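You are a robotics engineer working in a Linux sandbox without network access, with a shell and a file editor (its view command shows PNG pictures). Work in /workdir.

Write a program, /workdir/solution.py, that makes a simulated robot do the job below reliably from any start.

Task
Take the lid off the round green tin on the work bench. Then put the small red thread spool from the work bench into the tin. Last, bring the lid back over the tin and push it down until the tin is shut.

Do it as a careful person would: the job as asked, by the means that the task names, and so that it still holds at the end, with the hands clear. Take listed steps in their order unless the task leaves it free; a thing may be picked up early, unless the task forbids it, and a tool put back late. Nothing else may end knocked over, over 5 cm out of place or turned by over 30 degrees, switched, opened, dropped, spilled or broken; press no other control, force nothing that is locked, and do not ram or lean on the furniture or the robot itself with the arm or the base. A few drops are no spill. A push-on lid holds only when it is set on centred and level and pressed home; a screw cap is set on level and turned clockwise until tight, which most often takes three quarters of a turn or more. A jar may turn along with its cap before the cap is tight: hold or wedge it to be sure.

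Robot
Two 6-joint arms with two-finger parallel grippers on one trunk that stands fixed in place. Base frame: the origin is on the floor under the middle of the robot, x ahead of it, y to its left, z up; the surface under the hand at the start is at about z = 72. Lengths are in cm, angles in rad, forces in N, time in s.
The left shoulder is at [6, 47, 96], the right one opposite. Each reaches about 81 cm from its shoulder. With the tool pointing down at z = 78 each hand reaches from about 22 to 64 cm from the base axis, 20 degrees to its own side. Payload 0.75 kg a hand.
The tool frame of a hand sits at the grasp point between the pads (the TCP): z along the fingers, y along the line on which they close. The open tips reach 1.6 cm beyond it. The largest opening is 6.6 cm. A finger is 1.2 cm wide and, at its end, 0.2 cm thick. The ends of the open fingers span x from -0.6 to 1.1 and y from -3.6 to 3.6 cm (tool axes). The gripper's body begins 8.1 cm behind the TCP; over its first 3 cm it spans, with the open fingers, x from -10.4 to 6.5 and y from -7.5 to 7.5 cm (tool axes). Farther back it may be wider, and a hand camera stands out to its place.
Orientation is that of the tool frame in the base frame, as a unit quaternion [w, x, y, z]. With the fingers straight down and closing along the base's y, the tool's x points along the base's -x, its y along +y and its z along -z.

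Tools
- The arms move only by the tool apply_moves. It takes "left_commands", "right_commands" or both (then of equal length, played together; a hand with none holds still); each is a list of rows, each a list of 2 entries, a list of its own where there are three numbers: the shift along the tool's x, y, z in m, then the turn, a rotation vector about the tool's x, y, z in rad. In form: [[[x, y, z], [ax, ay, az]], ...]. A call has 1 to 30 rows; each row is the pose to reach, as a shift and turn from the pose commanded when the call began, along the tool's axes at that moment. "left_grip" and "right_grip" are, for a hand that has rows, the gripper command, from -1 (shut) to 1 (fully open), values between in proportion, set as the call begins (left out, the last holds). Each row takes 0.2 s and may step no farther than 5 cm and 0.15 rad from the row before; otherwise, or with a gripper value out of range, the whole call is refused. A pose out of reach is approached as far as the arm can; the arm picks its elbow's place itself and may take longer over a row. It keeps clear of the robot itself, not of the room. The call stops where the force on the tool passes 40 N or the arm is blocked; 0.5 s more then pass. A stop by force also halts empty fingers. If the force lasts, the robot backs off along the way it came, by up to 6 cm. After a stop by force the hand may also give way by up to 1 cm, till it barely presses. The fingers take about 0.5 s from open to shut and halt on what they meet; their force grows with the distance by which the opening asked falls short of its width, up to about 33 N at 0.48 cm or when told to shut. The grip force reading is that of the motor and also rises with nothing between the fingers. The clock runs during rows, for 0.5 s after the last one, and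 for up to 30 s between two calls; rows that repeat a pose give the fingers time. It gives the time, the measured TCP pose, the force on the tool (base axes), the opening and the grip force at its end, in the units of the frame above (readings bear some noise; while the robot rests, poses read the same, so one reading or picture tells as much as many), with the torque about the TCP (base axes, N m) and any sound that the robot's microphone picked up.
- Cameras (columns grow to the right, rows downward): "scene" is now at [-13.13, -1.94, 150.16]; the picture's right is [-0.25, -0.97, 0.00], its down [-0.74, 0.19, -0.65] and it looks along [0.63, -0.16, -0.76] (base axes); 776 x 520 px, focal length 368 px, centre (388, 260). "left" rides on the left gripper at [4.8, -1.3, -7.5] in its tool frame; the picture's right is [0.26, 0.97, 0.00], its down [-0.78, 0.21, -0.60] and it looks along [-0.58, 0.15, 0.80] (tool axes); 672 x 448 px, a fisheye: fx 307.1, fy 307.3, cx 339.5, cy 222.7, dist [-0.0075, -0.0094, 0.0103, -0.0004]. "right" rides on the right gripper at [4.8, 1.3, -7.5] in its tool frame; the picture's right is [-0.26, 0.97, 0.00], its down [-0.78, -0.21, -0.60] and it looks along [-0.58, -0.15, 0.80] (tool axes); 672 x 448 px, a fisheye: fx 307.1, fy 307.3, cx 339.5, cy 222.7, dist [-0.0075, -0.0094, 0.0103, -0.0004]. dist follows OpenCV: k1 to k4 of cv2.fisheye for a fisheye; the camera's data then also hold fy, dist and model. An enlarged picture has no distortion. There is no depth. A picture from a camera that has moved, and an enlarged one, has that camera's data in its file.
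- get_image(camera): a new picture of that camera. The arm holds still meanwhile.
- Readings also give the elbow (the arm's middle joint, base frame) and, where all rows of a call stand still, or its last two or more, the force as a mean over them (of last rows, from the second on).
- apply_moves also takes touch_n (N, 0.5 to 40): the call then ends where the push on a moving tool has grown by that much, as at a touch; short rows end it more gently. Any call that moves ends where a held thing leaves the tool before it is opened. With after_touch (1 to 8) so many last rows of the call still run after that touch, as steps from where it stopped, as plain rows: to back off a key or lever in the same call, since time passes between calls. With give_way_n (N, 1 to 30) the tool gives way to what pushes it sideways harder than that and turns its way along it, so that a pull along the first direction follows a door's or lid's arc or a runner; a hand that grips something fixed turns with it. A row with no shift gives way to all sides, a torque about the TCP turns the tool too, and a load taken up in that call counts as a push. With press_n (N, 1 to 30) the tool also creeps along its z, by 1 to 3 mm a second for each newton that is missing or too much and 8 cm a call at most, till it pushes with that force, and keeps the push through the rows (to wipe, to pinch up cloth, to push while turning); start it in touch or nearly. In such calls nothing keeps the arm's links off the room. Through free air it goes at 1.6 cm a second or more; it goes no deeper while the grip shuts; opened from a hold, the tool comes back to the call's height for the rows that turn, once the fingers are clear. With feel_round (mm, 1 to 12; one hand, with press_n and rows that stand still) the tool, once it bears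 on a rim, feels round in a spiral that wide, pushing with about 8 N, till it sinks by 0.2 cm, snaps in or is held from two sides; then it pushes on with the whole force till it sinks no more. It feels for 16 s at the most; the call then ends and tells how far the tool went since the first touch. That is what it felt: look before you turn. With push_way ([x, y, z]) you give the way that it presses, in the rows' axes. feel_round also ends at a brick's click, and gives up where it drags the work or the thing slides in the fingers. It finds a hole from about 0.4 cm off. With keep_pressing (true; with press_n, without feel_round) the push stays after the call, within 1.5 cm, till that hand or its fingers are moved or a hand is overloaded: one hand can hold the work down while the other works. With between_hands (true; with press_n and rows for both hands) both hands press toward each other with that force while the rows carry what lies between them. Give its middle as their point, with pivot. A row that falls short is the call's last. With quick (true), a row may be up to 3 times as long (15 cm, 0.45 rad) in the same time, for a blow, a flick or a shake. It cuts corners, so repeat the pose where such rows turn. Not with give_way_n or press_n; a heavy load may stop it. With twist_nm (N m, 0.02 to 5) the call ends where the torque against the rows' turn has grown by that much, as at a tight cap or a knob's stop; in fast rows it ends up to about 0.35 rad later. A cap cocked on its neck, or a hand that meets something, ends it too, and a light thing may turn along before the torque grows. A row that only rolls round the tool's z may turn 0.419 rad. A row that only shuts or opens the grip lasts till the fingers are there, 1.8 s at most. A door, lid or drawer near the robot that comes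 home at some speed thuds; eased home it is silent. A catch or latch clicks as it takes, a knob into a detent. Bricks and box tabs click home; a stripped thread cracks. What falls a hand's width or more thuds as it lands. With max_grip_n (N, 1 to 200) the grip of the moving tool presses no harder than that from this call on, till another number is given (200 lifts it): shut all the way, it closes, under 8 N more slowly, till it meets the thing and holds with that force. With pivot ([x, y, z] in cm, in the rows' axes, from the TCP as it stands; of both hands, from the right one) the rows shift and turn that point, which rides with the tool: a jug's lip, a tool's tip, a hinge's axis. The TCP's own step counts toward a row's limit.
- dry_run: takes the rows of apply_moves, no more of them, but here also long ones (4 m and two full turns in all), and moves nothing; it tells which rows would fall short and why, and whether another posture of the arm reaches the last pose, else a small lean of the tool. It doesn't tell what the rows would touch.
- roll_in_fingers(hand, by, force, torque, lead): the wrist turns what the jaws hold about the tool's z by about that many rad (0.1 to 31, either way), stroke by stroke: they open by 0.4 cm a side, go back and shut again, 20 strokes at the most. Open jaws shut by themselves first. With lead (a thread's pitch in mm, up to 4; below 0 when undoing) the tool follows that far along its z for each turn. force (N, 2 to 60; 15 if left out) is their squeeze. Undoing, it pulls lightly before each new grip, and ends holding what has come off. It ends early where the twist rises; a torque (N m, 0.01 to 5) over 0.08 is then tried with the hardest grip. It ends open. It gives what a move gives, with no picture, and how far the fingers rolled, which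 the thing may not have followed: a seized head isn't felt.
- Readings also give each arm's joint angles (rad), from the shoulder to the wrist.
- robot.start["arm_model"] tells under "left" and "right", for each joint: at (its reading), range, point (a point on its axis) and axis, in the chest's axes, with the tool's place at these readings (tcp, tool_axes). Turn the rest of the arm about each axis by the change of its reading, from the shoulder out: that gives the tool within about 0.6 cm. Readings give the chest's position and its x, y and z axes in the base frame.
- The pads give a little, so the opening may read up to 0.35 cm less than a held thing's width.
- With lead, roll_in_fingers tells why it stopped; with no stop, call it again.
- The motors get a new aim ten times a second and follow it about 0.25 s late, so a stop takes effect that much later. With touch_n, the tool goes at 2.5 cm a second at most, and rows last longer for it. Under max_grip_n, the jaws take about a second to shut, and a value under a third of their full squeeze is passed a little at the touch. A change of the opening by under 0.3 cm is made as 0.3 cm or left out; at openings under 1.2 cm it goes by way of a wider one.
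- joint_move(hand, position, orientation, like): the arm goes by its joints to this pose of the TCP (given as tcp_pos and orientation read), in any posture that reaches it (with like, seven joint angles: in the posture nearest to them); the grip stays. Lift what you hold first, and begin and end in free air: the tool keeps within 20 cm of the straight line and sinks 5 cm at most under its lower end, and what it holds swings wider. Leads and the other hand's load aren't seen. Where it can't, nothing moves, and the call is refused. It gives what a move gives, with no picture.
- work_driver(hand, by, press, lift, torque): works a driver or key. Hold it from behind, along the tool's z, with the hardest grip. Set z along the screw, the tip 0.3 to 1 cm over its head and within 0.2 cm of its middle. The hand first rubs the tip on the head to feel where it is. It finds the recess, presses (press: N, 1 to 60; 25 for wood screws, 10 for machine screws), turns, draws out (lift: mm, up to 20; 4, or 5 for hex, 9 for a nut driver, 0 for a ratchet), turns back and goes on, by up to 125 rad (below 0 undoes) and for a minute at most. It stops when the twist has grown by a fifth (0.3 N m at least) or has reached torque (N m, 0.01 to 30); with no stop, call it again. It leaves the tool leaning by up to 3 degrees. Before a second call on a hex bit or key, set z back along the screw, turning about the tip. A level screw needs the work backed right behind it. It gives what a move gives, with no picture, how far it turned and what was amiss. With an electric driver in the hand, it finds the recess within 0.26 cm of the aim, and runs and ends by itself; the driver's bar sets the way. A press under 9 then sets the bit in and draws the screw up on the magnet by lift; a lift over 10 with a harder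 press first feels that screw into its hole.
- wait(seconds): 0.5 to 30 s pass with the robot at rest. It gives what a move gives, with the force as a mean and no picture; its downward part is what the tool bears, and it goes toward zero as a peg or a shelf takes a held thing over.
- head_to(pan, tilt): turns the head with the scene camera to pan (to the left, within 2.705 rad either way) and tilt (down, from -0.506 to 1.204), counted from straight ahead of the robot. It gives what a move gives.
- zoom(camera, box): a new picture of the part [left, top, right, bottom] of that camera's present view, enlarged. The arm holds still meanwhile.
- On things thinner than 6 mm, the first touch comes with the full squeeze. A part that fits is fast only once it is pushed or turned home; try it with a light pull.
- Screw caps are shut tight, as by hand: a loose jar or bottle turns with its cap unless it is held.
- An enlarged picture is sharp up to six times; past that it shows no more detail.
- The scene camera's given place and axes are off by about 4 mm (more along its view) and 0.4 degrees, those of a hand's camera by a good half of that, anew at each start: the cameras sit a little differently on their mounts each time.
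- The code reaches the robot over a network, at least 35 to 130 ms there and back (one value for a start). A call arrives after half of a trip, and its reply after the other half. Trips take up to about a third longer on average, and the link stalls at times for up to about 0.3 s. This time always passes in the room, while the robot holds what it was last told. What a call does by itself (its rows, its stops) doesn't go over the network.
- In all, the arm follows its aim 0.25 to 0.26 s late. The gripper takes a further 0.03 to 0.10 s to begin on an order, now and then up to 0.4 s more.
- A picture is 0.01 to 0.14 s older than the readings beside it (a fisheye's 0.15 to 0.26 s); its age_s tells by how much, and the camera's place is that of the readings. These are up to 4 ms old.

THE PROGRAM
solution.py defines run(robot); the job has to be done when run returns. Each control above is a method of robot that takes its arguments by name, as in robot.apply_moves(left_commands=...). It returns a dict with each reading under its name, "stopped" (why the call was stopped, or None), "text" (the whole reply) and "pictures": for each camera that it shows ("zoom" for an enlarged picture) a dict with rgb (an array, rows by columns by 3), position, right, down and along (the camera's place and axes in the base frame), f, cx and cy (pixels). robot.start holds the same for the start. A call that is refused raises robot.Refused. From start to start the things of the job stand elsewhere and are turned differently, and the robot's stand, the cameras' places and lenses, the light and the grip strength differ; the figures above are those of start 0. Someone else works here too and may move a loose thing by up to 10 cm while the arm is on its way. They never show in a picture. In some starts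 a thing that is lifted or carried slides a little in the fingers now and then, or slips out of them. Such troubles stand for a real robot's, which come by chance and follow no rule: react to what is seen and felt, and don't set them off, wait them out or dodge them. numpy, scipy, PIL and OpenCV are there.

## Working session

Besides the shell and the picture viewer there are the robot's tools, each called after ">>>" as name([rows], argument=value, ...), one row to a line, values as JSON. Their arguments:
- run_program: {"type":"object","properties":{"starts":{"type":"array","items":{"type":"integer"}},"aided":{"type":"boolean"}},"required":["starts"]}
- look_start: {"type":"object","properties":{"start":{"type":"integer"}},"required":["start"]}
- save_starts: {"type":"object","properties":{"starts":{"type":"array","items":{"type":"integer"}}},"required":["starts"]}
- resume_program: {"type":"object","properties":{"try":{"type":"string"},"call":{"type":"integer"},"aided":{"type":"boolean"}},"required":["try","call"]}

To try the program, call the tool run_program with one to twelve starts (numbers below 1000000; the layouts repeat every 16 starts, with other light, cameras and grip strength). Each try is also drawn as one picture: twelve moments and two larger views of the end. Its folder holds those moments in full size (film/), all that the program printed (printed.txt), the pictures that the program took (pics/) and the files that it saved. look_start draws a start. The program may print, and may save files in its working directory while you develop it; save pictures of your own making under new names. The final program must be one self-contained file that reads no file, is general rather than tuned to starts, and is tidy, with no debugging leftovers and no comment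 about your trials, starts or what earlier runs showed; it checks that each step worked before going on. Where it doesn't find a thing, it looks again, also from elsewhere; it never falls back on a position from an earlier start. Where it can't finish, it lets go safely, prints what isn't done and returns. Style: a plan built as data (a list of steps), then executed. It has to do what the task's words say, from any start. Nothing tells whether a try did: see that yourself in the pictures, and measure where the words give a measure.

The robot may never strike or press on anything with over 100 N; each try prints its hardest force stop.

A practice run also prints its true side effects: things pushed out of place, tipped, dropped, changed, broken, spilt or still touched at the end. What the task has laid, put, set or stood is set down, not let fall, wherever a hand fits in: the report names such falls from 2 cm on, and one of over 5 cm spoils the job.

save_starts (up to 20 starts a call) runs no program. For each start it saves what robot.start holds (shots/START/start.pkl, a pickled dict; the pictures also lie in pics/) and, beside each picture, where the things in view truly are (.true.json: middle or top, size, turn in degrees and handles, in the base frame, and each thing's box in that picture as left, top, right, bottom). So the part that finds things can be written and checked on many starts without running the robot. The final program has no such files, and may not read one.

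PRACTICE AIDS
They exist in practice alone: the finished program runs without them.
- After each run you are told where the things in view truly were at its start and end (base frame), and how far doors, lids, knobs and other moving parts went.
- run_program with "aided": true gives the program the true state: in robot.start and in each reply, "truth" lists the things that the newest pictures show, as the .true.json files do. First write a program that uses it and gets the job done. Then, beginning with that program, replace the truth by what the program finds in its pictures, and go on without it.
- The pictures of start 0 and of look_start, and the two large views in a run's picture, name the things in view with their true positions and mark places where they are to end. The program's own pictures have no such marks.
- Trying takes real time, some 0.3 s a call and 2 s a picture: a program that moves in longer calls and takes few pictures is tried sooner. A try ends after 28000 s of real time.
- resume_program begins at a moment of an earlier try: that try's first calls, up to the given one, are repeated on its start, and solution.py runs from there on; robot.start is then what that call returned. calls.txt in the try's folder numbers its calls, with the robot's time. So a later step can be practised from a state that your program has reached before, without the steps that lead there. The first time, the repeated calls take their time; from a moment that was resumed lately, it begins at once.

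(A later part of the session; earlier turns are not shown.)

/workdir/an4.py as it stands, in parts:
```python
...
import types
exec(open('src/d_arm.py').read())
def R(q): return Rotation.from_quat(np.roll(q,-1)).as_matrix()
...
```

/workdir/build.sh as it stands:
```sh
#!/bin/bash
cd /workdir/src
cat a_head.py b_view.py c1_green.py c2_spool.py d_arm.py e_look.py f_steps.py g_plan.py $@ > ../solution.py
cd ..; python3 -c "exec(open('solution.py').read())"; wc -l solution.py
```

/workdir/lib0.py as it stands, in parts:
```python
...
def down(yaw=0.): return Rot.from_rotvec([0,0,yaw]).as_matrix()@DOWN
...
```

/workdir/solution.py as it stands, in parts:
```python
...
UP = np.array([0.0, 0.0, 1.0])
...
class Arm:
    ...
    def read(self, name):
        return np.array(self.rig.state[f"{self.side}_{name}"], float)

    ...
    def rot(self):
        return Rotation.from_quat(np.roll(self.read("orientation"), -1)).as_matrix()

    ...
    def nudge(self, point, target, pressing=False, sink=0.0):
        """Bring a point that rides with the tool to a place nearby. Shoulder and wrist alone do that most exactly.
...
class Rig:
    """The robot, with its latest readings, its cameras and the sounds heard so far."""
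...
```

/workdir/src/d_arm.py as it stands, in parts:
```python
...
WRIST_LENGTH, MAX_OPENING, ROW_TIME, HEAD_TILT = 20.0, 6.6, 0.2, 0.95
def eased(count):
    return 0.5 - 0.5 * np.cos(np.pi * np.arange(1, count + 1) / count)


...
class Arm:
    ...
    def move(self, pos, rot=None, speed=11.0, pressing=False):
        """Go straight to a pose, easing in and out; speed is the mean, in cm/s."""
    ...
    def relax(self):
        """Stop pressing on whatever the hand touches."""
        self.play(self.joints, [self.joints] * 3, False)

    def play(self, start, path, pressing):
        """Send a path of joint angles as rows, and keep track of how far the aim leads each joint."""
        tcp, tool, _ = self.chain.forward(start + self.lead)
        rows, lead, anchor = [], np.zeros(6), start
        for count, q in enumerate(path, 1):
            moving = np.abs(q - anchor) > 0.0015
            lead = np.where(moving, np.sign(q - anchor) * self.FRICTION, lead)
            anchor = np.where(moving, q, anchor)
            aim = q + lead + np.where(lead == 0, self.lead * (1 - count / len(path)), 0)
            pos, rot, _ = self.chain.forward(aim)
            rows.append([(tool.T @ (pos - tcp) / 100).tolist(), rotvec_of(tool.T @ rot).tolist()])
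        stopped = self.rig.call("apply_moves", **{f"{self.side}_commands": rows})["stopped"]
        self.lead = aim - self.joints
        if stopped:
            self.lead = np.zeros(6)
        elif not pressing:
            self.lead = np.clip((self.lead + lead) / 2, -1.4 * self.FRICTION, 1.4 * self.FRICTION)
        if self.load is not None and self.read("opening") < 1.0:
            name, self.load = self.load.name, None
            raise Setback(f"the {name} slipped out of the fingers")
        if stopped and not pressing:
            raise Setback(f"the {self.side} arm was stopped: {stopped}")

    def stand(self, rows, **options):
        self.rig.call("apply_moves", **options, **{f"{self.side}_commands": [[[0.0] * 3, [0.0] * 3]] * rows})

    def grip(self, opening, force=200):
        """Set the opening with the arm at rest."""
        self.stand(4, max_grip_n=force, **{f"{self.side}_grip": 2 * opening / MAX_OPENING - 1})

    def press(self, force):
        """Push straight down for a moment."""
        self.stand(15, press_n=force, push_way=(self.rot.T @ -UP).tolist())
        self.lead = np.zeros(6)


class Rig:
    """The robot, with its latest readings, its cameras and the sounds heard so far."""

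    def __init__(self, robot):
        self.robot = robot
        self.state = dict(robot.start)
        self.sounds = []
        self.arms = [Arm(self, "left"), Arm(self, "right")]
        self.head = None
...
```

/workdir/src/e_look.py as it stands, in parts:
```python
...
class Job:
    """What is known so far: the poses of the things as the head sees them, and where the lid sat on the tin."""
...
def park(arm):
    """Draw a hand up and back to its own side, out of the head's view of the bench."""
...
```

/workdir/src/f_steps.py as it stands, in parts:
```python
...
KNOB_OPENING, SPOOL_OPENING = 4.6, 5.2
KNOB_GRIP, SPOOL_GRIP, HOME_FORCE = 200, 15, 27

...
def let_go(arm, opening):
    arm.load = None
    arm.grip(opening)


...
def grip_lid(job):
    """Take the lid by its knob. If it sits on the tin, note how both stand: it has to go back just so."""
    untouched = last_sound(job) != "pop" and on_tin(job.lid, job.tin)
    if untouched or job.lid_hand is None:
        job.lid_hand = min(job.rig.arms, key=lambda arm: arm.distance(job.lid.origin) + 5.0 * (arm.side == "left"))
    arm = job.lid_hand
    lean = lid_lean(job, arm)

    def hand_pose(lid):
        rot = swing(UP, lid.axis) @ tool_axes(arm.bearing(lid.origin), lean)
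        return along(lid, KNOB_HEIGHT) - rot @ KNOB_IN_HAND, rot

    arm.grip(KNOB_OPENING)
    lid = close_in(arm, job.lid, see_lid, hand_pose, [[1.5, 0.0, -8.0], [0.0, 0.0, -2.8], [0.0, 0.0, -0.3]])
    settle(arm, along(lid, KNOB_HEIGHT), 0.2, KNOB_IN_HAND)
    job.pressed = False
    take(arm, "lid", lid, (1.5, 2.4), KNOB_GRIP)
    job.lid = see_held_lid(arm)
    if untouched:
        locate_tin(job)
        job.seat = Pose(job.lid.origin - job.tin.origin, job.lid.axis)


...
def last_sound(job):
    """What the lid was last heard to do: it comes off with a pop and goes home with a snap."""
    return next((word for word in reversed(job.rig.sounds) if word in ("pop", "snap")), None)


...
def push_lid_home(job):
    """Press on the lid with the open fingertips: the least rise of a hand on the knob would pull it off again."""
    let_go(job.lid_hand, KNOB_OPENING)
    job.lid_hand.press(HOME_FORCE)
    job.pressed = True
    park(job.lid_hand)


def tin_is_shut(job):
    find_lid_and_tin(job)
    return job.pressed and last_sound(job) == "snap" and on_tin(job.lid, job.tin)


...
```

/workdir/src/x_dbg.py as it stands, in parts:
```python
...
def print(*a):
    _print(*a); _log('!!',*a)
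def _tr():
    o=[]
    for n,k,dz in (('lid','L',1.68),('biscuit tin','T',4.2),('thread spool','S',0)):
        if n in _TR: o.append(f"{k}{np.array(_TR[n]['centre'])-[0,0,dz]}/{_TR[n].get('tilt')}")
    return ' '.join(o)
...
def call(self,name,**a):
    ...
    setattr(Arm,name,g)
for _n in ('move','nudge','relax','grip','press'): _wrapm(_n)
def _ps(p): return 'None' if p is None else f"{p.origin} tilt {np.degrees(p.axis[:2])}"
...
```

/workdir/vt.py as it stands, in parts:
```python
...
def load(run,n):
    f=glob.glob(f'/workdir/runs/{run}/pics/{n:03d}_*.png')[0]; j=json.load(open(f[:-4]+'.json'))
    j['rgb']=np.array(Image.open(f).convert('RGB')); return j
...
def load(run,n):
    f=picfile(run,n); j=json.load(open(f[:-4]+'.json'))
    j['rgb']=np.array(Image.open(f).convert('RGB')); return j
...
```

View /workdir/runs/015_start41/film.png

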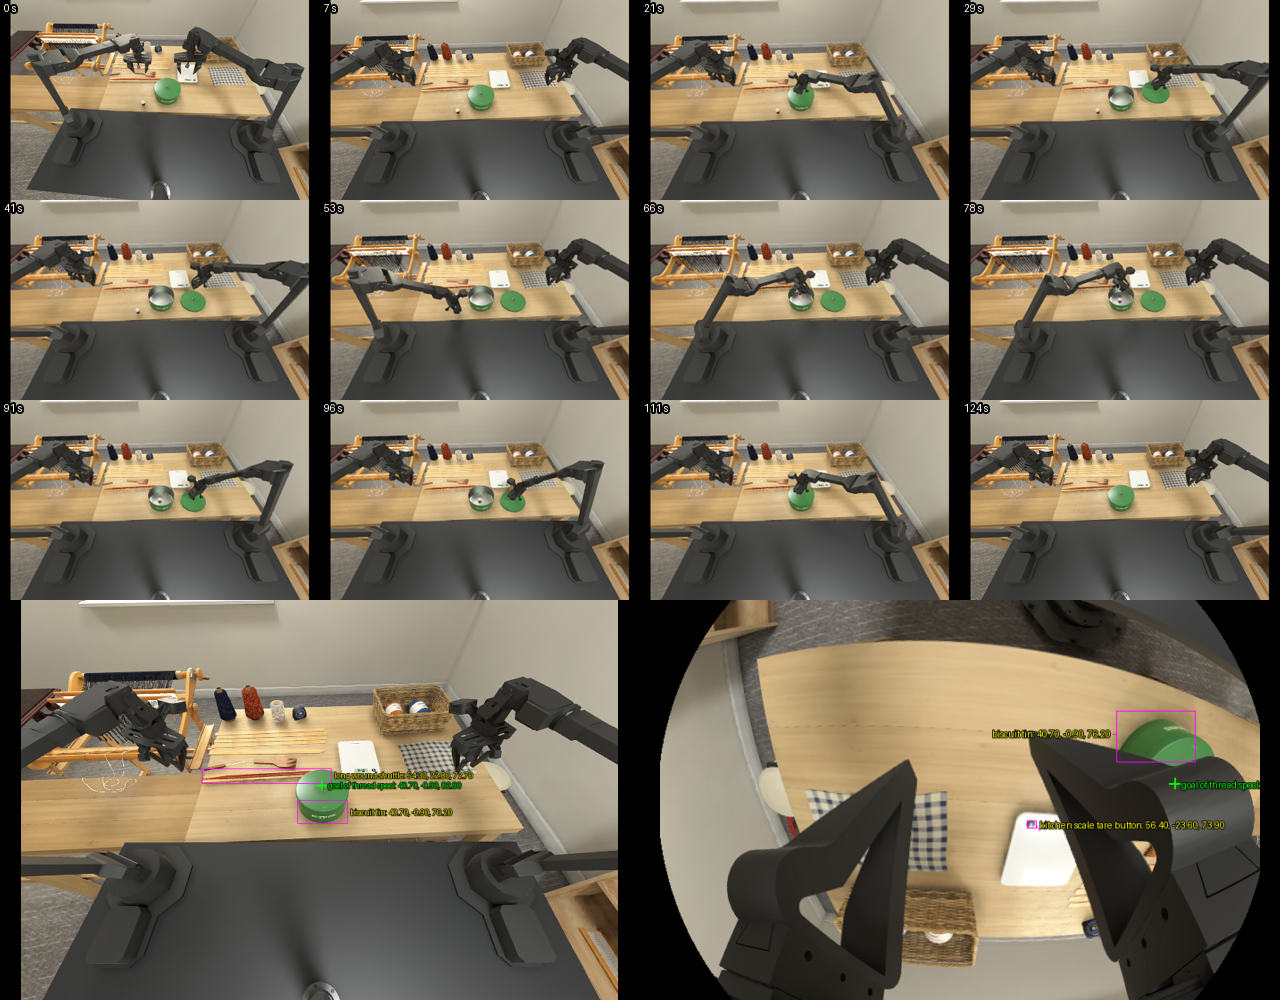

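```bash
cd /workdir && grep -n -i 'out of reach\|short by\|blocked' runs/01[2-5]_start*/dbg.txt | cut -c1-700; python3 - <<'EOF'
import json
for l in open('runs/015_start41/calls.jsonl'):
    c=json.loads(l)
    if 83<=c['n']<=87: print(c['n'],c['r']['right_joint angles'],c['r']['right_elbow'],c['r']['stopped'])
import pickle
st=pickle.load(open('shots/9/start.pkl','rb')); print(st['arm_model']['right']['range'])
EOF
sed -n 80,90p runs/015_start41/calls.txt | cut -c1-200
```

```text
runs/015_start41/dbg.txt:123:    86 press r t 116.8 p [40.81  0.44 83.21] F [5 8 1] ld [0 0 0 0 0 0] o 4.63 right hand out of reach, approached as far as the arm can: row 1 (row 1: the arm can't take that pose from this posture; short by 0.0 cm and 0.0 rad) L[40.7  -0.9  79.12]/0 T[40.7 -0.9 72. ]/0 S[39.3  0.1 74.5]/0
83 [0.929, 0.815, 0.0, 1.08, 0.031, 1.025, -0.024] [21.49, -26.2, 112.19] None
84 [0.929, 0.82, 0.0, 1.068, 0.031, 1.037, -0.024] [21.6, -26.2, 112.09] None
85 [0.929, 0.82, 0.0, 1.068, 0.031, 1.035, -0.024] [21.6, -26.2, 112.09] None
86 [0.929, 0.82, 0.0, 1.068, 0.031, 1.035, -0.024] [21.6, -26.2, 112.09] None
87 [0.929, 0.815, 0.0, 0.867, 0.023, 1.288, -0.017] [21.51, -26.31, 112.2] None
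[[-3.05433, 3.05433], [-1.81514, 1.22173], [0.0, 0.0], [0.03491, 3.10669], [-3.05433, 3.05433], [-1.8326, 2.19911], [-3.05433, 3.05433]]
80 108.6 s apply_moves
81 109.8 s apply_moves
82 111.1 s apply_moves
83 112.3 s apply_moves
84 113.5 s apply_moves
85 116.0 s apply_moves
86 116.8 s apply_moves
87 118.3 s apply_moves
88 123.2 s apply_moves
89 123.3 s zoom
90 123.7 s zoom
```

```bash
cd /workdir && head -40 exp.py; cat src/st2.py; cp solution.py sol_keep.py
cat > src/y_exp.py <<'EOF'

def run(robot):
    import pickle
    print(list(robot.start.keys()))
    st=pickle.load(open('/workdir/shots/9/start.pkl','rb'))
    robot.start.setdefault('arm_model',st['arm_model'])
    rig=Rig(robot); arm=rig.arms[1]
    for k in range(2):
        r=rig.call("apply_moves",right_commands=[[[0.0]*3,[0.0]*3]]*15,press_n=27,push_way=(arm.rot.T@-UP).tolist())
        print(r['text'])
        if arm.read('contact_force')[2]>20: return
    arm.nudge(arm.pos,arm.pos,True,1.0)
    r=rig.call("apply_moves",right_commands=[[[0.0]*3,[0.0]*3]]*15,press_n=27,push_way=(arm.rot.T@-UP).tolist())
    print(r['text'])
EOF
./build.sh x_dbg.py y_exp.py
```

```text
def run(robot):
    b=Bot(robot); T=b.T(); k=np.array(T['lid']['centre']); sc=b.pic('scene'); sp=np.array(T['thread spool']['centre'])
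    b.go('left',[sp[0],sp[1],88],down(-0.6),step=2); b.pic('left','spool'); b.zoomat(sc,sp,14,'spool')
    b.go('left',[sp[0],sp[1],81],down(-0.6),step=1); b.pic('left','spool')
    b.go('left',[30,30,100],down(-1.57),step=2); b.show('left'); b.zoomat(sc,[30,30,107],70,'hand')
    b.go('right',[k[0]-1,k[1]-1,90],down(),step=2); b.show('right')
    b.go('right',[k[0],k[1],86.5],down(),step=1); b.show('right')
    a,K=quick_knob(b.pic('right')); print(a,K)
    for i in range(5):
        b.go('right',K+[0,0,0.75+(1 if i==0 else 0)],step=0.5,grip=0.3); b.show('right',i)
        a,K=quick_knob(b.pic('right')); print(a,K, 'err',b.pos('right')-K-[0,0,.75])
        if np.linalg.norm(b.pos('right')-K-[0,0,.75])<0.25: break
    b.rel('right',[0,0,0],grip=-1,hold=3); b.show('right','shut'); b.pt()
    for i in range(3):
        b.rel('right',[0,0,2.0],step=0.5); b.show('right','up'); b.pt()
    b.zoomat(sc,[k[0],k[1],79],60,'hover')
    b.rel('right',[-3,-24,0],step=2); b.show('right','side'); b.pt()
    b.zoomat(sc,[k[0],k[1],77],60,'open')
    b.go('left',[k[0]-7,k[1]+10,90],Rot.from_rotvec([0,0,-0.95]).as_matrix()@Rot.from_rotvec([0,-0.4,0]).as_matrix()@DOWN,step=2); b.show('left'); b.pic('left','tin')
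    b.save()
START=b'\x80\x04\x95\xad\x06\x00\x00\x00\x00\x00\x00}\x94(\x8c\x04left\x94}\x94(\x8c\x02at\x94]\x94(G?\xed\x80\n|Z\xc4rG?\xd8=F\xb2k\xf8wG\x00\x00\x00\x00\x00\x00\x00\x00G?\xf4\x83\x90B\xd8\xc2\xa4G\xbfA\n\x13\x7f8\xc5CG?\xf7\xefI\xcfV\xea\xc8G?\xed{\xc7\xf7z\xf6@e\x8c\x05range\x94]\x94(]\x94(G\xc0\x08oD\x91)\x88\x90G@\x08oD\x91)\x88\x90e]\x94(G\xbf\xfd\n\xd0=\x9a\x95BG?\xf3\x8c4\xc1\xa8\xac\\e]\x94(G\x00\x00\x00\x00\x00\x00\x00\x00G\x00\x00\x00\x00\x00\x00\x00\x00e]\x94(G?\xa1\xdf\xb98\x9bR\x00G@\x08\xda\x80If{_e]\x94(G\xc0\x08oD\x91)\x88\x90G@\x08oD\x91)\x88\x90e]\x94(G\xbf\xfdRT`\xaad\xc3G@\x01\x97\xc6\xfb\xd2s\xd6e]\x94(G\xc0\x08oD\x91)\x88\x90G@\x08oD\x91)\x88\x90ee\x8c\x05point\x94]\x94(]\x94(G@\x18\x00\x00\x00\x00\x00\x00G@G\x80\x00\x00\x00\x00\x00G\xc0\x13=p\xa3\xd7\n=e]\x94(G@\x18\x00\x00\x00\x00\x00\x00G@G\x80\x00\x00\x00\x00\x00G\x00\x00\x00\x00\x00\x00\x00\x00e]\x94(G@\x18\x00\x00\x00\x00\x00\x00G@G\x80\x00\x00\x00\x00\x00G\x00\x00\x00\x00\x00\x00\x00\x00e]\x94(G@0\x0c\xcc\xcc\xcc\xcc\xcdG@@\xe0\x00\x00\x00\x00\x00G@9\xab\x85\x1e\xb8Q\xece]\x94(G@<\x14z\xe1G\xae\x14G@1\xe1G\xae\x14z\xe1G@7\xde\xb8Q\xeb\x85\x1fe]\x94(G@A\x0c\xcc\xcc\xcc\xcc\xcdG@#\xe6fffffG@6\xf8Q\xeb\x85\x1e\xb8e]\x94(G@A\x01G\xae\x14z\xe1G@$(\xf5\xc2\x8f\\)G@)\x00\x00\x00\x00\x00\x00ee\x8c\x04axis\x94]\x94(]\x94(G\x00\x00\x00\x00\x00\x00\x00\x00G\x00\x00\x00\x00\x00\x00\x00\x00G\xbf\xf0\x00\x00\x00\x00\x00\x00e]\x94(G?\xe9\x7fb\xb6\xae}VG?\xe3Vl\xf4\x1f!-G\x00\x00\x00\x00\x00\x00\x00\x00e]\x94(G\x00\x00\x00\x00\x00\x00\x00\x00G\x00\x00\x00\x00\x00\x00\x00\x00G\x00\x00\x00\x00\x00\x00\x00\x00e]\x94(G?\xe9\x7fb\xb6\xae}VG?\xe3Vl\xf4\x1f!-G\x00\x00\x00\x00\x00\x00\x00\x00e]\x94(G\xbf\xe3A\xf2\x12\xd7s\x19G?\xe9e+\xd3\xc3a\x13G?\xb7\n=p\xa3\xd7\ne]\x94(G?\xe9\x7fb\xb6\xae}VG?\xe3U\x9b=\x07\xc8KG?C\xa9*0U2ae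]\x94(G?\x81\xd1N;\xcd5\xa8G\xbf\x89e+\xd3\xc3a\x13G?\xef\xff.H\xe8\xa7\x1eee\x8c\x06slides\x94]\x94(\x89\x89\x89\x89\x89\x89\x89e\x8c\x03tcp\x94]\x94(G@@\xf7\n=p\xa3\xd7G@$ffffffG@\x08\x00\x00\x00\x00\x00\x00e\x8c\ttool_axes\x94]\x94(]\x94(G\xbf\xf0\x00\x00\x00\x00\x00\x00G\xbf*6\xe2\xeb\x1cC-G?\x80-\xe0\r\x1bqve]\x94(G\xbf\x1a6\xe2\xeb\x1cC-G?\xef\xff.H\xe8\xa7\x1eG?\x89e+\xd3\xc3a\x13e]\x94(G\xbf\x80-\xe0\r\x1bqvG?\x89e+\xd3\xc3a\x13G\xbf\xef\xff.H\xe8\xa7\x1eeeu\x8c\x05right\x94}\x94(h\x03]\x94(G?\xf0\xa0p\xb8\xcf\xbf\xc6G?\xc1\xa6\rEb\xe0\xa0G\x00\x00\x00\x00\x00\x00\x00\x00G?\xf4\x83\x90B\xd8\xc2\xa4G?6\xf0\x06\x8d\xb8\xba\xc7G?\xfb\xc4\x1d\xd1\xa2\x1e\xa3G?\xf0\x9f\x01\xb8f\xe4;eh\x05]\x94(]\x94(G\xc0\x08oD\x91)\x88\x90G@\x08oD\x91)\x88\x90e]\x94(G\xbf\xfd\n\xd0=\x9a\x95BG?\xf3\x8c4\xc1\xa8\xac\\e]\x94(G\x00\x00\x00\x00\x00\x00\x00\x00G\x00\x00\x00\x00\x00\x00\x00\x00e]\x94(G?\xa1\xdf\xb98\x9bR\x00G@\x08\xda\x80If{_e]\x94(G\xc0\x08oD\x91)\x88\x90G@\x08oD\x91)\x88\x90e]\x94(G\xbf\xfdRT`\xaad\xc3G@\x01\x97\xc6\xfb\xd2s\xd6e]\x94(G\xc0\x08oD\x91)\x88\x90G@\x08oD\x91)\x88\x90eeh\x0e]\x94(]\x94(G@\x18\x00\x00\x00\x00\x00\x00G\xc0G\x80\x00\x00\x00\x00\x00G\xc0\x13333333e]\x94(G@\x18\x00\x00\x00\x00\x00\x00G\xc0G\x80\x00\x00\x00\x00\x00G\x00\x00\x00\x00\x00\x00\x00\x00e]\x94(G@\x18\x00\x00\x00\x00\x00\x00G\xc0G\x80\x00\x00\x00\x00\x00G\x00\x00\x00\x00\x00\x00\x00\x00e]\x94(G@&(\xf5\xc2\x8f\\)G\xc0C.\x14z\xe1G\xaeG@<\xe6fffffe]\x94(G@5\x19\x99\x99\x99\x99\x9aG\xc05Q\xeb\x85\x1e\xb8RG@?\xe6fffffe]\x94(G@:\x1c(\xf5\xc2\x8f\\G\xc0)\x99\x99\x99\x99\x99\x9aG@@\xb4z\xe1G\xae\x14e]\x94(G@:\n=p\xa3\xd7\nG\xc0)\xd7\n=p\xa3\xd7G@6\xee\x14z\xe1G\xaeeeh\x17]\x94(]\x94(G\x00\x00\x00\x00\x00\x00\x00\x00G\x00\x00\x00\x00\x00\x00\x00\x00G?\xf0\x00\x00\x00\x00\x00\x00e]\x94(G\xbf\xeb\x95\x81\x06$\xdd/G?\xe08\x86YJ\xf4\xf1G\x00\x00\x00\x00\x00\x00\x00\x00e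]\x94(G\x00\x00\x00\x00\x00\x00\x00\x00G\x00\x00\x00\x00\x00\x00\x00\x00G\x00\x00\x00\x00\x00\x00\x00\x00e]\x94(G\xbf\xeb\x95\x81\x06$\xdd/G?\xe08\x86YJ\xf4\xf1G\x00\x00\x00\x00\x00\x00\x00\x00e]\x94(G?\xe0\t\x02\xde\x00\xd1\xb7G?\xebE8\xef4\xd6\xa1G?\xc3=\x07\xc8K]\xcce]\x94(G\xbf\xeb\x95\x81\x06$\xdd/G?\xe07\xb4\xa23\x9c\x0fG?3\xa9*0U2ae]\x94(G\xbf}\x14\xe3\xbc\xd3Z\x86G\xbf\x87\xc1\xbd\xa5\x11\x9c\xe0G\xbf\xef\xff.H\xe8\xa7\x1eeeh ]\x94(\x89\x89\x89\x89\x89\x89\x89eh"]\x94(G@9\xfa\xe1G\xae\x14{G\xc0*\x0f\\(\xf5\xc2\x8fG@*\xdc(\xf5\xc2\x8f\\eh$]\x94(]\x94(G\xbf\xf0\x00\x00\x00\x00\x00\x00G?3\xa9*0U2aG?y\xce\x07_o\xd2 e]\x94(G?*6\xe2\xeb\x1cC-G?\xef\xff.H\xe8\xa7\x1eG\xbf\x87\xc1\xbd\xa5\x11\x9c\xe0e]\x94(G\xbfy\xce\x07_o\xd2 G\xbf\x87\xc1\xbd\xa5\x11\x9c\xe0G\xbf\xef\xff.H\xe8\xa7\x1eeeuu.'
1358 solution.py
```

>>> resume_program(try="015_start41", call=85, aided=true)

```text
start 41: the program ran to its end; ended at 122 s after 4 calls; force stops 1, the hardest at 40 N; side effects: tin/cap is still touched; picture: runs/016_start41/film.png
truly, at the start (base frame, cm): biscuit tin middle [40.9, -0.8, 76.2], turned -87.0 degrees; thread spool middle [29.8, 16.5, 74.1], turned 155.0 degrees; lid middle [40.9, -0.8, 80.8], turned -87.0 degrees; long wound shuttle middle [54.3, 22.8, 72.7], turned -86.0 degrees; weaving comb middle [62.6, 20.5, 72.5], turned -94.0 degrees; kitchen scale tare button middle [56.4, -23.6, 73.9], slid to -0.0 (shut 0.0, open 0.2); pick-up stick middle [69.9, 25.0, 72.2], turned -89.0 degrees; kitchen scale middle [64.8, -17.7, 72.9], turned -87.0 degrees
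truly, at the end (base frame, cm): biscuit tin middle [40.9, -0.6, 76.2], turned -87.0 degrees; thread spool middle [39.5, 0.4, 74.5], turned 155.0 degrees; lid middle [40.9, -0.6, 80.8], turned -86.0 degrees; long wound shuttle middle [54.3, 22.8, 72.7], turned -86.0 degrees; kitchen scale tare button middle [56.4, -23.6, 73.9], slid to -0.0 (shut 0.0, open 0.2); weaving comb middle [62.6, 20.5, 72.5], turned -94.0 degrees; kitchen scale middle [64.8, -17.7, 72.9], turned -87.0 degrees; top left pedestal drawer middle [50.8, 9.7, 52.4], slid to 0.0 (shut 0.0, open 42.5); pick-up stick middle [69.9, 25.0, 72.2], turned -89.0 degrees; warp stick middle [75.5, 24.9, 72.1], turned -87.0 degrees
truly, parts that move: kitchen scale tare button slides from 0 (shut) to 2 (open) mm: -0 at the start, -0 to -0 on the way, -0 at the end; top left pedestal drawer slides from 0 (shut) to 425 (open) mm: 0 at the start, 0 to 0 on the way, 0 at the end; top right pedestal drawer slides from 0 (shut) to 425 (open) mm: 0 at the start, 0 to 0 on the way, 0 at the end
0.0
right_joint angles: [0.929, 0.82, 0.0, 1.068, 0.031, 1.035, -0.024]
right_elbow: [21.59, -26.21, 112.09]
right hand out of reach, approached as far as the arm can: row 1 (row 1: the arm can't take that pose from this posture; short by 0.0 cm and 0.0 rad)
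right joints allow a turn about the tool's z of: [2.967, -2.967]
chest position: [0.01, 0.0, 96.0]
chest axes: [[1.0, 0.0, 0.0], [0.0, 1.0, 0.0], [0.0, 0.0, 1.0]]
head pan, tilt: [0.0, 0.951]
t: 117.7
left_tcp_pos: [29.76, 38.31, 105.31]
left_orientation: [0.011, 0.181, 0.983, -0.012]
left_contact_force: [10.0, -5.1, 2.9]
left_torque: [-0.07, -0.45, 0.06]
left_opening: 4.37
left_gripper_force: 0.0
left_joint angles: [0.335, -0.367, 0.0, 1.965, 0.019, 1.517, -0.03]
left_elbow: [1.07, 48.71, 126.1]
right_tcp_pos: [40.8, 0.43, 83.22]
right_orientation: [0.092, -0.45, 0.886, 0.06]
right_contact_force: [5.6, 6.1, 1.6]
right_torque: [-0.35, 0.13, -0.03]
right_opening: 4.63
right_gripper_force: 0.1
right_joint angles: [0.929, 0.82, 0.0, 1.068, 0.031, 1.035, -0.024]
right_elbow: [21.59, -26.21, 112.09]
right hand out of reach, approached as far as the arm can: row 1 (row 1: the arm can't take that pose from this posture; short by 0.0 cm and 0.0 rad)
right joints allow a turn about the tool's z of: [2.967, -2.967]
chest position: [0.01, 0.0, 96.0]
chest axes: [[1.0, 0.0, 0.0], [0.0, 1.0, 0.0], [0.0, 0.0, 1.0]]
head pan, tilt: [0.0, 0.951]
t: 121.7
left_tcp_pos: [29.76, 38.31, 105.32]
left_orientation: [0.011, 0.181, 0.983, -0.012]
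left_contact_force: [-2.0, 1.2, -0.6]
left_mean force: [10.26, -4.85, 2.32]
left_torque: [-0.23, -0.23, 0.01]
left_opening: 4.37
left_gripper_force: 0.0
left_joint angles: [0.335, -0.367, 0.0, 1.965, 0.019, 1.517, -0.03]
left_elbow: [1.07, 48.71, 126.1]
right_tcp_pos: [40.98, 0.56, 82.94]
right_orientation: [0.08, -0.457, 0.885, 0.052]
right_contact_force: [4.9, 7.4, 3.9]
right_mean force: [-8.98, -13.42, 24.67]
right_torque: [-0.25, 0.16, 0.08]
right_opening: 4.63
right_gripper_force: 0.0
right_joint angles: [0.929, 0.855, 0.0, 1.009, 0.026, 1.089, -0.035]
right_elbow: [21.92, -25.71, 111.19]
right joints allow a turn about the tool's z of: [2.967, -2.967]
chest position: [-0.0, 0.0, 96.0]
chest axes: [[1.0, 0.0, 0.0001], [0.0, 1.0, 0.0], [-0.0001, 0.0, 1.0]]
head pan, tilt: [0.0, 0.951]
stops so far: 1, the hardest at 40 N
stopped in row 11 (right hand): the force on the tool passed its limit at 40 N (the readings are from after the stop); the commanded pose is now the measured one
```

```bash
cd /workdir && for d in runs/01[23]_start*; do echo "## $d"; awk '/heard: snap/{f=1} f' $d/dbg.txt | grep -v '^  \*' | sed 's/ T\[.*//; s/ e \[[^]]*\]//' | cut -c1-170 | head -9; done 2>/dev/null | head -120
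cat > src/y_exp.py <<'EOF'

def run(robot):
    import pickle
    st=pickle.load(open('/workdir/shots/9/start.pkl','rb'))
    robot.start.setdefault('arm_model',st['arm_model'])
    rig=Rig(robot); arm=rig.arms[1]
    for f in (14,20,26):
        way=arm.rot.T@-UP
        r=rig.call("apply_moves",right_commands=[[(0.001*way).tolist(),[0.0]*3]]*12,press_n=f,push_way=way.tolist())
        print(r['stopped'],r['t'],arm.pos,arm.read('contact_force'),r.get('right_mean force'),rig.extra,_tr())
    park(arm)
EOF
./build.sh x_dbg.py y_exp.py
```

```text
## runs/012_start17
    169 nudge r t 233.6 p [46.9  -9.94 82.81] F [-9 -9  6] ld [ 0 30  2  8  9  2] o 1.98  heard: snap L[ 46.5  -10.4   79.12]/0
== release_lid
    170 grip r t 236.1 p [46.89 -9.95 82.81] F [-4 -2 -1] ld [ 0 30  2  8  9  2] o 4.56  L[ 46.5  -10.4   79.12]/0
    171 move r t 237.5 p [46.96 -9.86 88.83] F [ 0 -1 -8] ld [  0 -23  -2   0   6   0] o 4.56  L[ 46.5  -10.4   79.12]/0
    172 move r t 241.6 p [ 29.63 -38.03 105.36] F [12  6  4] ld [ 0 -4 -1 -3 10 -1] o 4.56  L[ 46.5  -10.4   79.12]/0
== tin_is_shut
== -> True
!! Done: the spool is in the tin and the tin is shut.
## runs/012_start21
    96 nudge r t 129.3 p [41.46 -3.42 82.79] F [-10 -12   7] ld [ 0 28  0  5 -8  0] o 1.96  heard: snap L[40.6  -4.1  79.12]/0
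== release_lid
    97 grip r t 130.9 p [41.64 -3.47 82.51] F [-15 -20   3] ld [ 0 28  0  5 -8  0] o 4.6  L[40.6  -4.1  79.12]/0
    98 move r t 132.5 p [41.53 -3.47 89.04] F [-2 -1 -9] ld [ -1 -23   2   4  -4  -3] o 4.6  L[40.6  -4.1  79.12]/0
    99 move r t 136.9 p [ 29.52 -38.1  105.52] F [11  5  4] ld [ 3 -2  0 -4  9  2] o 4.6  L[40.6  -4.1  79.12]/0
== tin_is_shut
== -> True
!! Done: the spool is in the tin and the tin is shut.
## runs/012_start23
    108 move r t 149.9 p [46.9  -6.02 83.23] F [-8 -5 16] ld [  2  34  14   0 -21   0] o 2.02  heard: snap L[46.5  -6.9  79.12]/0
== release_lid
    109 grip r t 151.6 p [47.25 -6.21 82.82] F [ 5  4 11] ld [  2  34  14   0 -21   0] o 4.61  L[46.6  -6.9  79.12]/0
    110 move r t 153.0 p [47.12 -6.36 88.82] F [-1 -2 -9] ld [  0 -21  -5   0   1  -2] o 4.61  L[46.6  -6.9  79.12]/0
    111 move r t 157.3 p [ 29.7  -37.85 105.45] F [13  6  5] ld [ 0 -6  4 -7  9 -1] o 4.61  L[46.6  -6.9  79.12]/0
== tin_is_shut
== -> True
!! Done: the spool is in the tin and the tin is shut.
## runs/012_start24
    172 move r t 243.4 p [ 42.64 -12.16  83.44] F [ 2  3 14] ld [  0  32  16   2 -21  -1] o 2.04  heard: snap L[ 41.7  -11.8   79.12]/0
== release_lid
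    173 grip r t 245.0 p [ 42.65 -12.13  82.88] F [3 2 5] ld [  0  32  16   2 -21  -1] o 4.62  L[ 41.7  -11.8   79.12]/0
    174 move r t 246.4 p [ 42.66 -12.05  89.46] F [ 0  1 -9] ld [  0 -20   5   4  -8  -2] o 4.62  L[ 41.7  -11.8   79.12]/0
    175 move r t 250.1 p [ 29.72 -38.16 105.74] F [13  6  4] ld [ 4 -7  8 -5  2  3] o 4.62  L[ 41.7  -11.8   79.12]/0
== tin_is_shut
== -> True
!! Done: the spool is in the tin and the tin is shut.
## runs/012_start25
## runs/012_start26
    101 nudge r t 139.8 p [45.5  -9.14 82.76] F [-18 -18   6] ld [  2  25   3  -1 -10   2] o 2.0  heard: snap L[ 45.4  -10.2   79.12]/0
    102 nudge r t 140.9 p [45.53 -9.12 82.76] F [-16 -16  10] ld [  0  32   0   1 -13   0] o 2.0  L[ 45.4  -10.2   79.12]/0
== release_lid
    103 grip r t 142.5 p [45.74 -9.23 82.44] F [-15 -16   7] ld [  0  32   0   1 -13   0] o 4.59  L[ 45.4  -10.1   79.12]/0
    104 move r t 144.1 p [45.55 -9.16 89.07] F [ 0  0 -8] ld [ -1 -19  -6   4   5  -6] o 4.59  L[ 45.4  -10.1   79.12]/0
    105 move r t 148.1 p [ 29.58 -38.1  105.34] F [10  6  3] ld [ 0 -4  0 -4  9  0] o 4.59  L[ 45.4  -10.1   79.12]/0
== tin_is_shut
== -> True
!! Done: the spool is in the tin and the tin is shut.
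## runs/012_start27
    104 move r t 129.5 p [37.45 -1.34 82.72] F [ 1  0 15] ld [  1  35  11   0 -23   2] o 1.98  heard: snap L[37.1  -1.8  79.12]/0
== release_lid
    105 grip r t 131.1 p [37.82 -1.5  82.52] F [ 7  6 14] ld [  1  35  11   0 -23   2] o 4.52  L[37.1  -1.8  79.12]/0
    106 move r t 132.7 p [37.29 -1.37 88.98] F [-1  0 -8] ld [ -3 -20  -4   1   0  -6] o 4.56  L[37.1  -1.8  79.12]/0
    107 move r t 137.1 p [ 29.42 -38.28 105.4 ] F [10  4  2] ld [ 5 -3  0 -6  4  3] o 4.56  L[37.1  -1.8  79.12]/0
== tin_is_shut
== -> True
!! Done: the spool is in the tin and the tin is shut.
## runs/012_start28
    103 nudge r t 140.0 p [41.74 -6.1  83.34] F [-14 -16   8] ld [ -2  27   2   1 -15   0] o 1.99  heard: snap L[41.3  -6.6  79.12]/0
== release_lid
    104 grip r t 141.5 p [41.71 -6.09 82.62] F [-15 -17   2] ld [ -2  27   2   1 -15   0] o 4.58  L[41.3  -6.6  79.12]/0
    105 move r t 142.9 p [41.72 -6.17 89.49] F [-1 -2 -9] ld [  0 -17  -2   2  -1   0] o 4.58  L[41.3  -6.6  79.12]/0
    106 move r t 146.9 p [ 29.79 -38.31 105.55] F [11  4  4] ld [ 4 -5  3 -7  8  3] o 4.58  L[41.3  -6.6  79.12]/0
== tin_is_shut
== -> True
!! Done: the spool is in the tin and the tin is shut.
## runs/013_start25
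    103 nudge r t 140.5 p [41.3   0.64 83.62] F [3 4 0] ld [0 0 0 0 0 0] o 0.0 stopped in row 3 (right hand): the held thing left the tool; the commanded pose is now the 
!! Trying to shut the tin: the lid slipped out of the fingers.
    104 grip r t 142.1 p [41.31  0.66 83.62] F [4 5 1] ld [0 0 0 0 0 0] o 4.56  L[40.4  -1.5  79.22]/0
    105 move r t 143.5 p [41.13  0.34 88.33] F [-1 -2 -8] ld [  1 -21  -8  -4   7   4] o 4.56  L[40.4  -1.5  79.22]/0
    106 move r t 148.1 p [ 29.91 -38.28 105.15] F [10  5  3] ld [  6 -10   0  -7  10   7] o 4.56  L[40.4  -1.5  79.22]/0
== tin_is_shut
== -> True
!! Done: the spool is in the tin and the tin is shut.
## runs/013_start30
    112 nudge r t 149.2 p [47.1  -7.58 82.79] F [-3 -3 13] ld [ 0 31 -2  0  0  0] o 1.99  heard: snap L[46.5  -8.1  79.12]/0
== release_lid
    113 grip r t 151.2 p [47.15 -7.59 82.82] F [8 7 2] ld [ 0 31 -2  0  0  0] o 4.62  L[46.5  -8.1  79.12]/0
    114 move r t 152.5 p [47.01 -7.62 88.54] F [-1 -2 -9] ld [ -1 -23  -5   0   4   1] o 4.62  L[46.5  -8.1  79.12]/0
    115 move r t 156.7 p [ 29.66 -38.52 105.22] F [12  5  5] ld [ 6 -1 -6 -7 10  7] o 4.62  L[46.5  -8.1  79.12]/0
== tin_is_shut
== -> True
!! Done: the spool is in the tin and the tin is shut.
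## runs/013_start31
    85 nudge r t 117.1 p [39.   -4.48 83.07] F [-6 -8 10] ld [ 0 30  0  1  1  0] o 2.03  heard: snap L[38.6  -4.3  79.12]/0
== release_lid
    86 grip r t 119.2 p [39.02 -4.44 83.06] F [6 7 2] ld [ 0 30  0  1  1  0] o 4.61  L[38.6  -4.3  79.12]/0
    87 move r t 120.6 p [39.04 -4.51 88.7 ] F [ 0  0 -9] ld [  0 -23  -4   1   7   0] o 4.61  L[38.6  -4.3  79.12]/0
    88 move r t 124.9 p [ 29.76 -38.1  105.12] F [10  5  4] ld [ 6 -7 -2 -7 10  5] o 4.61  L[38.6  -4.3  79.12]/0
== tin_is_shut
== -> True
!! Done: the spool is in the tin and the tin is shut.
1355 solution.py
```

>>> resume_program(try="015_start41", call=85, aided=true)

```text
start 41: the program ran to its end; ended at 125 s after 5 calls; force stops 0; side effects: none; picture: runs/017_start41/film.png
truly, at the start (base frame, cm): biscuit tin middle [40.9, -0.8, 76.2], turned -87.0 degrees; thread spool middle [29.8, 16.5, 74.1], turned 155.0 degrees; lid middle [40.9, -0.8, 80.8], turned -87.0 degrees; long wound shuttle middle [54.3, 22.8, 72.7], turned -86.0 degrees; weaving comb middle [62.6, 20.5, 72.5], turned -94.0 degrees; kitchen scale tare button middle [56.4, -23.6, 73.9], slid to -0.0 (shut 0.0, open 0.2); pick-up stick middle [69.9, 25.0, 72.2], turned -89.0 degrees; kitchen scale middle [64.8, -17.7, 72.9], turned -87.0 degrees
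truly, at the end (base frame, cm): biscuit tin middle [40.7, -0.9, 76.2], turned -87.0 degrees; long wound shuttle middle [54.3, 22.8, 72.7], turned -86.0 degrees; kitchen scale tare button middle [56.4, -23.6, 73.9], slid to -0.0 (shut 0.0, open 0.2)
truly, parts that move: kitchen scale tare button slides from 0 (shut) to 2 (open) mm: -0 at the start, -0 to -0 on the way, -0 at the end; top left pedestal drawer slides from 0 (shut) to 425 (open) mm: 0 at the start, 0 to 0 on the way, 0 at the end
None 116.8 [40.8   0.43 83.22] [4.9 6.7 1.5] None ["right hand out of reach, approached as far as the arm can: row 1 (row 1: the arm can't take that pose from this posture; short by 0.1 cm and 0.0 rad)"] L[40.7  -0.9  79.12]/0 T[40.7 -0.9 72. ]/0
None 117.7 [40.8   0.43 83.22] [5.6 6.1 1.6] None ["right hand out of reach, approached as far as the arm can: row 1 (row 1: the arm can't take that pose from this posture; short by 0.1 cm and 0.0 rad)"] L[40.7  -0.9  79.12]/0 T[40.7 -0.9 72. ]/0
None 118.5 [40.8   0.43 83.22] [4.1 6.9 1.9] None ["right hand out of reach, approached as far as the arm can: row 1 (row 1: the arm can't take that pose from this posture; short by 0.1 cm and 0.0 rad)"] L[40.7  -0.9  79.12]/0 T[40.7 -0.9 72. ]/0
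```

```bash
cd /workdir && python3 - <<'EOF'
def sub(f,a,b):
    s=open(f).read(); assert s.count(a)==1,(f,a,s.count(a)); open(f,'w').write(s.replace(a,b))
s=open('src/d_arm.py').read()
i=s.index('    def stand(self'); j=s.index('class Rig:')
s=s[:i]+'''    def grip(self, opening, force=200):
        """Set the opening with the arm at rest."""
        self.rig.call("apply_moves", max_grip_n=force, **{f"{self.side}_commands": [[[0.0] * 3, [0.0] * 3]] * 4,
                                                          f"{self.side}_grip": 2 * opening / MAX_OPENING - 1})


'''+s[j:]
open('src/d_arm.py','w').write(s)
sub('src/f_steps.py','''    let_go(job.lid_hand, KNOB_OPENING)
    job.lid_hand.press(HOME_FORCE)
    job.pressed = True
    park(job.lid_hand)
''','''    arm = job.lid_hand
    let_go(arm, KNOB_OPENING)
    start = arm.pos
    for depth in (3.0, 3.7, 4.4, 5.1):
        arm.move(start - depth * UP, None, 3.0, pressing=True)
        force = arm.read("contact_force")[2]
        job.pressed = force > FIRM_PUSH
        if force > HARDEST_PUSH or job.pressed and last_sound(job) == "snap":
            break
    arm.relax()
    park(arm)
''')
sub('src/f_steps.py','KNOB_GRIP, SPOOL_GRIP, HOME_FORCE = 200, 15, 27','KNOB_GRIP, SPOOL_GRIP, FIRM_PUSH, HARDEST_PUSH = 200, 15, 16, 30')
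sub('src/x_dbg.py',"'grip','press')","'grip')")
EOF
cat > src/y_exp.py <<'EOF'

def run(robot):
    import pickle
    st=pickle.load(open('/workdir/shots/9/start.pkl','rb'))
    robot.start.setdefault('arm_model',st['arm_model'])
    job=Job(robot); job.lid_hand=job.rig.arms[1]
    push_lid_home(job)
EOF
./build.sh x_dbg.py y_exp.py
```

```text
1351 solution.py
```

>>> resume_program(try="015_start41", call=85, aided=true)

```text
start 41: the program ran to its end; ended at 128 s after 6 calls; force stops 1, the hardest at 48 N; side effects: none; picture: runs/018_start41/film.png
truly, at the start (base frame, cm): biscuit tin middle [40.9, -0.8, 76.2], turned -87.0 degrees; thread spool middle [29.8, 16.5, 74.1], turned 155.0 degrees; lid middle [40.9, -0.8, 80.8], turned -87.0 degrees; long wound shuttle middle [54.3, 22.8, 72.7], turned -86.0 degrees; weaving comb middle [62.6, 20.5, 72.5], turned -94.0 degrees; kitchen scale tare button middle [56.4, -23.6, 73.9], slid to -0.0 (shut 0.0, open 0.2); pick-up stick middle [69.9, 25.0, 72.2], turned -89.0 degrees; kitchen scale middle [64.8, -17.7, 72.9], turned -87.0 degrees
truly, at the end (base frame, cm): biscuit tin middle [41.2, -0.1, 76.2], turned -87.0 degrees; long wound shuttle middle [54.3, 22.8, 72.7], turned -86.0 degrees; kitchen scale tare button middle [56.4, -23.6, 73.9], slid to -0.0 (shut 0.0, open 0.2)
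truly, parts that move: kitchen scale tare button slides from 0 (shut) to 2 (open) mm: -0 at the start, -0 to -0 on the way, -0 at the end; top left pedestal drawer slides from 0 (shut) to 425 (open) mm: 0 at the start, 0 to 0 on the way, 0 at the end
```

```bash
cd /workdir && cat runs/018_start41/dbg.txt | cut -c1-250
```

```text
    1 grip r t 117.5 p [40.8   0.43 83.22] F [5 6 0] ld [0 0 0 0 0 0] o 4.63 L[40.7  -0.9  79.12]/0 T[40.7 -0.9 72. ]/0
    2 move r t 119.1 p [40.99  0.71 83.  ] e [0.19 0.28 2.78] F [3 4 3] ld [0 0 0 0 0 0] o 4.63 stops so far: 1, the hardest at 48 N stopped in row 5 (right hand): the force on the tool passed its limit at 48 N (the readings are from after the stop);
    3 move r t 121.0 p [41.26  1.06 82.98] e [0.46 0.63 3.46] F [ 5  4 36] ld [  1  73  21   2 -28  -4] o 4.6 stops so far: 1, the hardest at 48 N L[41.2  -0.1  79.12]/0 T[41.2 -0.1 72. ]/0
    4 relax r t 122.2 p [41.21  0.96 83.09] F [-6 -9 -1] ld [ 0  1  0 -1 -4 -4] o 4.63 stops so far: 1, the hardest at 48 N L[41.2  -0.1  79.12]/0 T[41.2 -0.1 72. ]/0
    5 move r t 123.7 p [41.16  0.93 88.4 ] e [-0.05 -0.03 -0.6 ] F [-1 -2 -8] ld [  0 -28   4  -3  -6   5] o 4.63 stops so far: 1, the hardest at 48 N L[41.2  -0.1  79.12]/0 T[41.2 -0.1 72. ]/0
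    6 move r t 128.3 p [ 29.65 -38.35 105.21] e [-0.36 -0.35  0.21] F [12  6  4] ld [ 6 -5 -2 -4  6  6] o 4.63 stops so far: 1, the hardest at 48 N L[41.2  -0.1  79.12]/0 T[41.2 -0.1 72. ]/0
```

```bash
cd /workdir && python3 - <<'EOF'
def sub(f,a,b):
    s=open(f).read(); assert s.count(a)==1,(f,a,s.count(a)); open(f,'w').write(s.replace(a,b))
s=open('src/d_arm.py').read()
i=s.index('    def grip(self'); j=s.index('class Rig:')
s=s[:i]+'''    def send(self, rows, **options):
        return self.rig.call("apply_moves", **options, **{f"{self.side}_commands": rows})["stopped"]

    def grip(self, opening, force=200):
        """Set the opening with the arm at rest."""
        self.send([[[0.0] * 3, [0.0] * 3]] * 4, max_grip_n=force, **{f"{self.side}_grip": 2 * opening / MAX_OPENING - 1})

    def press(self, depth):
        """Aim this much deeper than before, and give the force with which the hand then bears down."""
        self.send([[(self.rot.T @ UP * -share * depth / 100).tolist(), [0.0] * 3] for share in eased(3)])
        self.lead = np.zeros(6)
        return self.read("contact_force")[2]


'''+s[j:]
open('src/d_arm.py','w').write(s)
sub('src/d_arm.py','''stopped = self.rig.call("apply_moves", **{f"{self.side}_commands": rows})["stopped"]''','stopped = self.send(rows)')
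s=open('src/f_steps.py').read()
i=s.index('    start = arm.pos\n    for depth in (3.0'); j=s.index('def tin_is_shut')
s=s[:i]+'''    for _ in range(12):
        force = arm.press(0.6)
        job.pressed |= force > FIRM_PUSH
        if force > HARDEST_PUSH or job.pressed and last_sound(job) == "snap":
            break
    park(arm)


'''+s[j:]
open('src/f_steps.py','w').write(s)
sub('src/x_dbg.py',"'grip')","'grip','press')")
EOF
./build.sh x_dbg.py
```

```text
1349 solution.py
```

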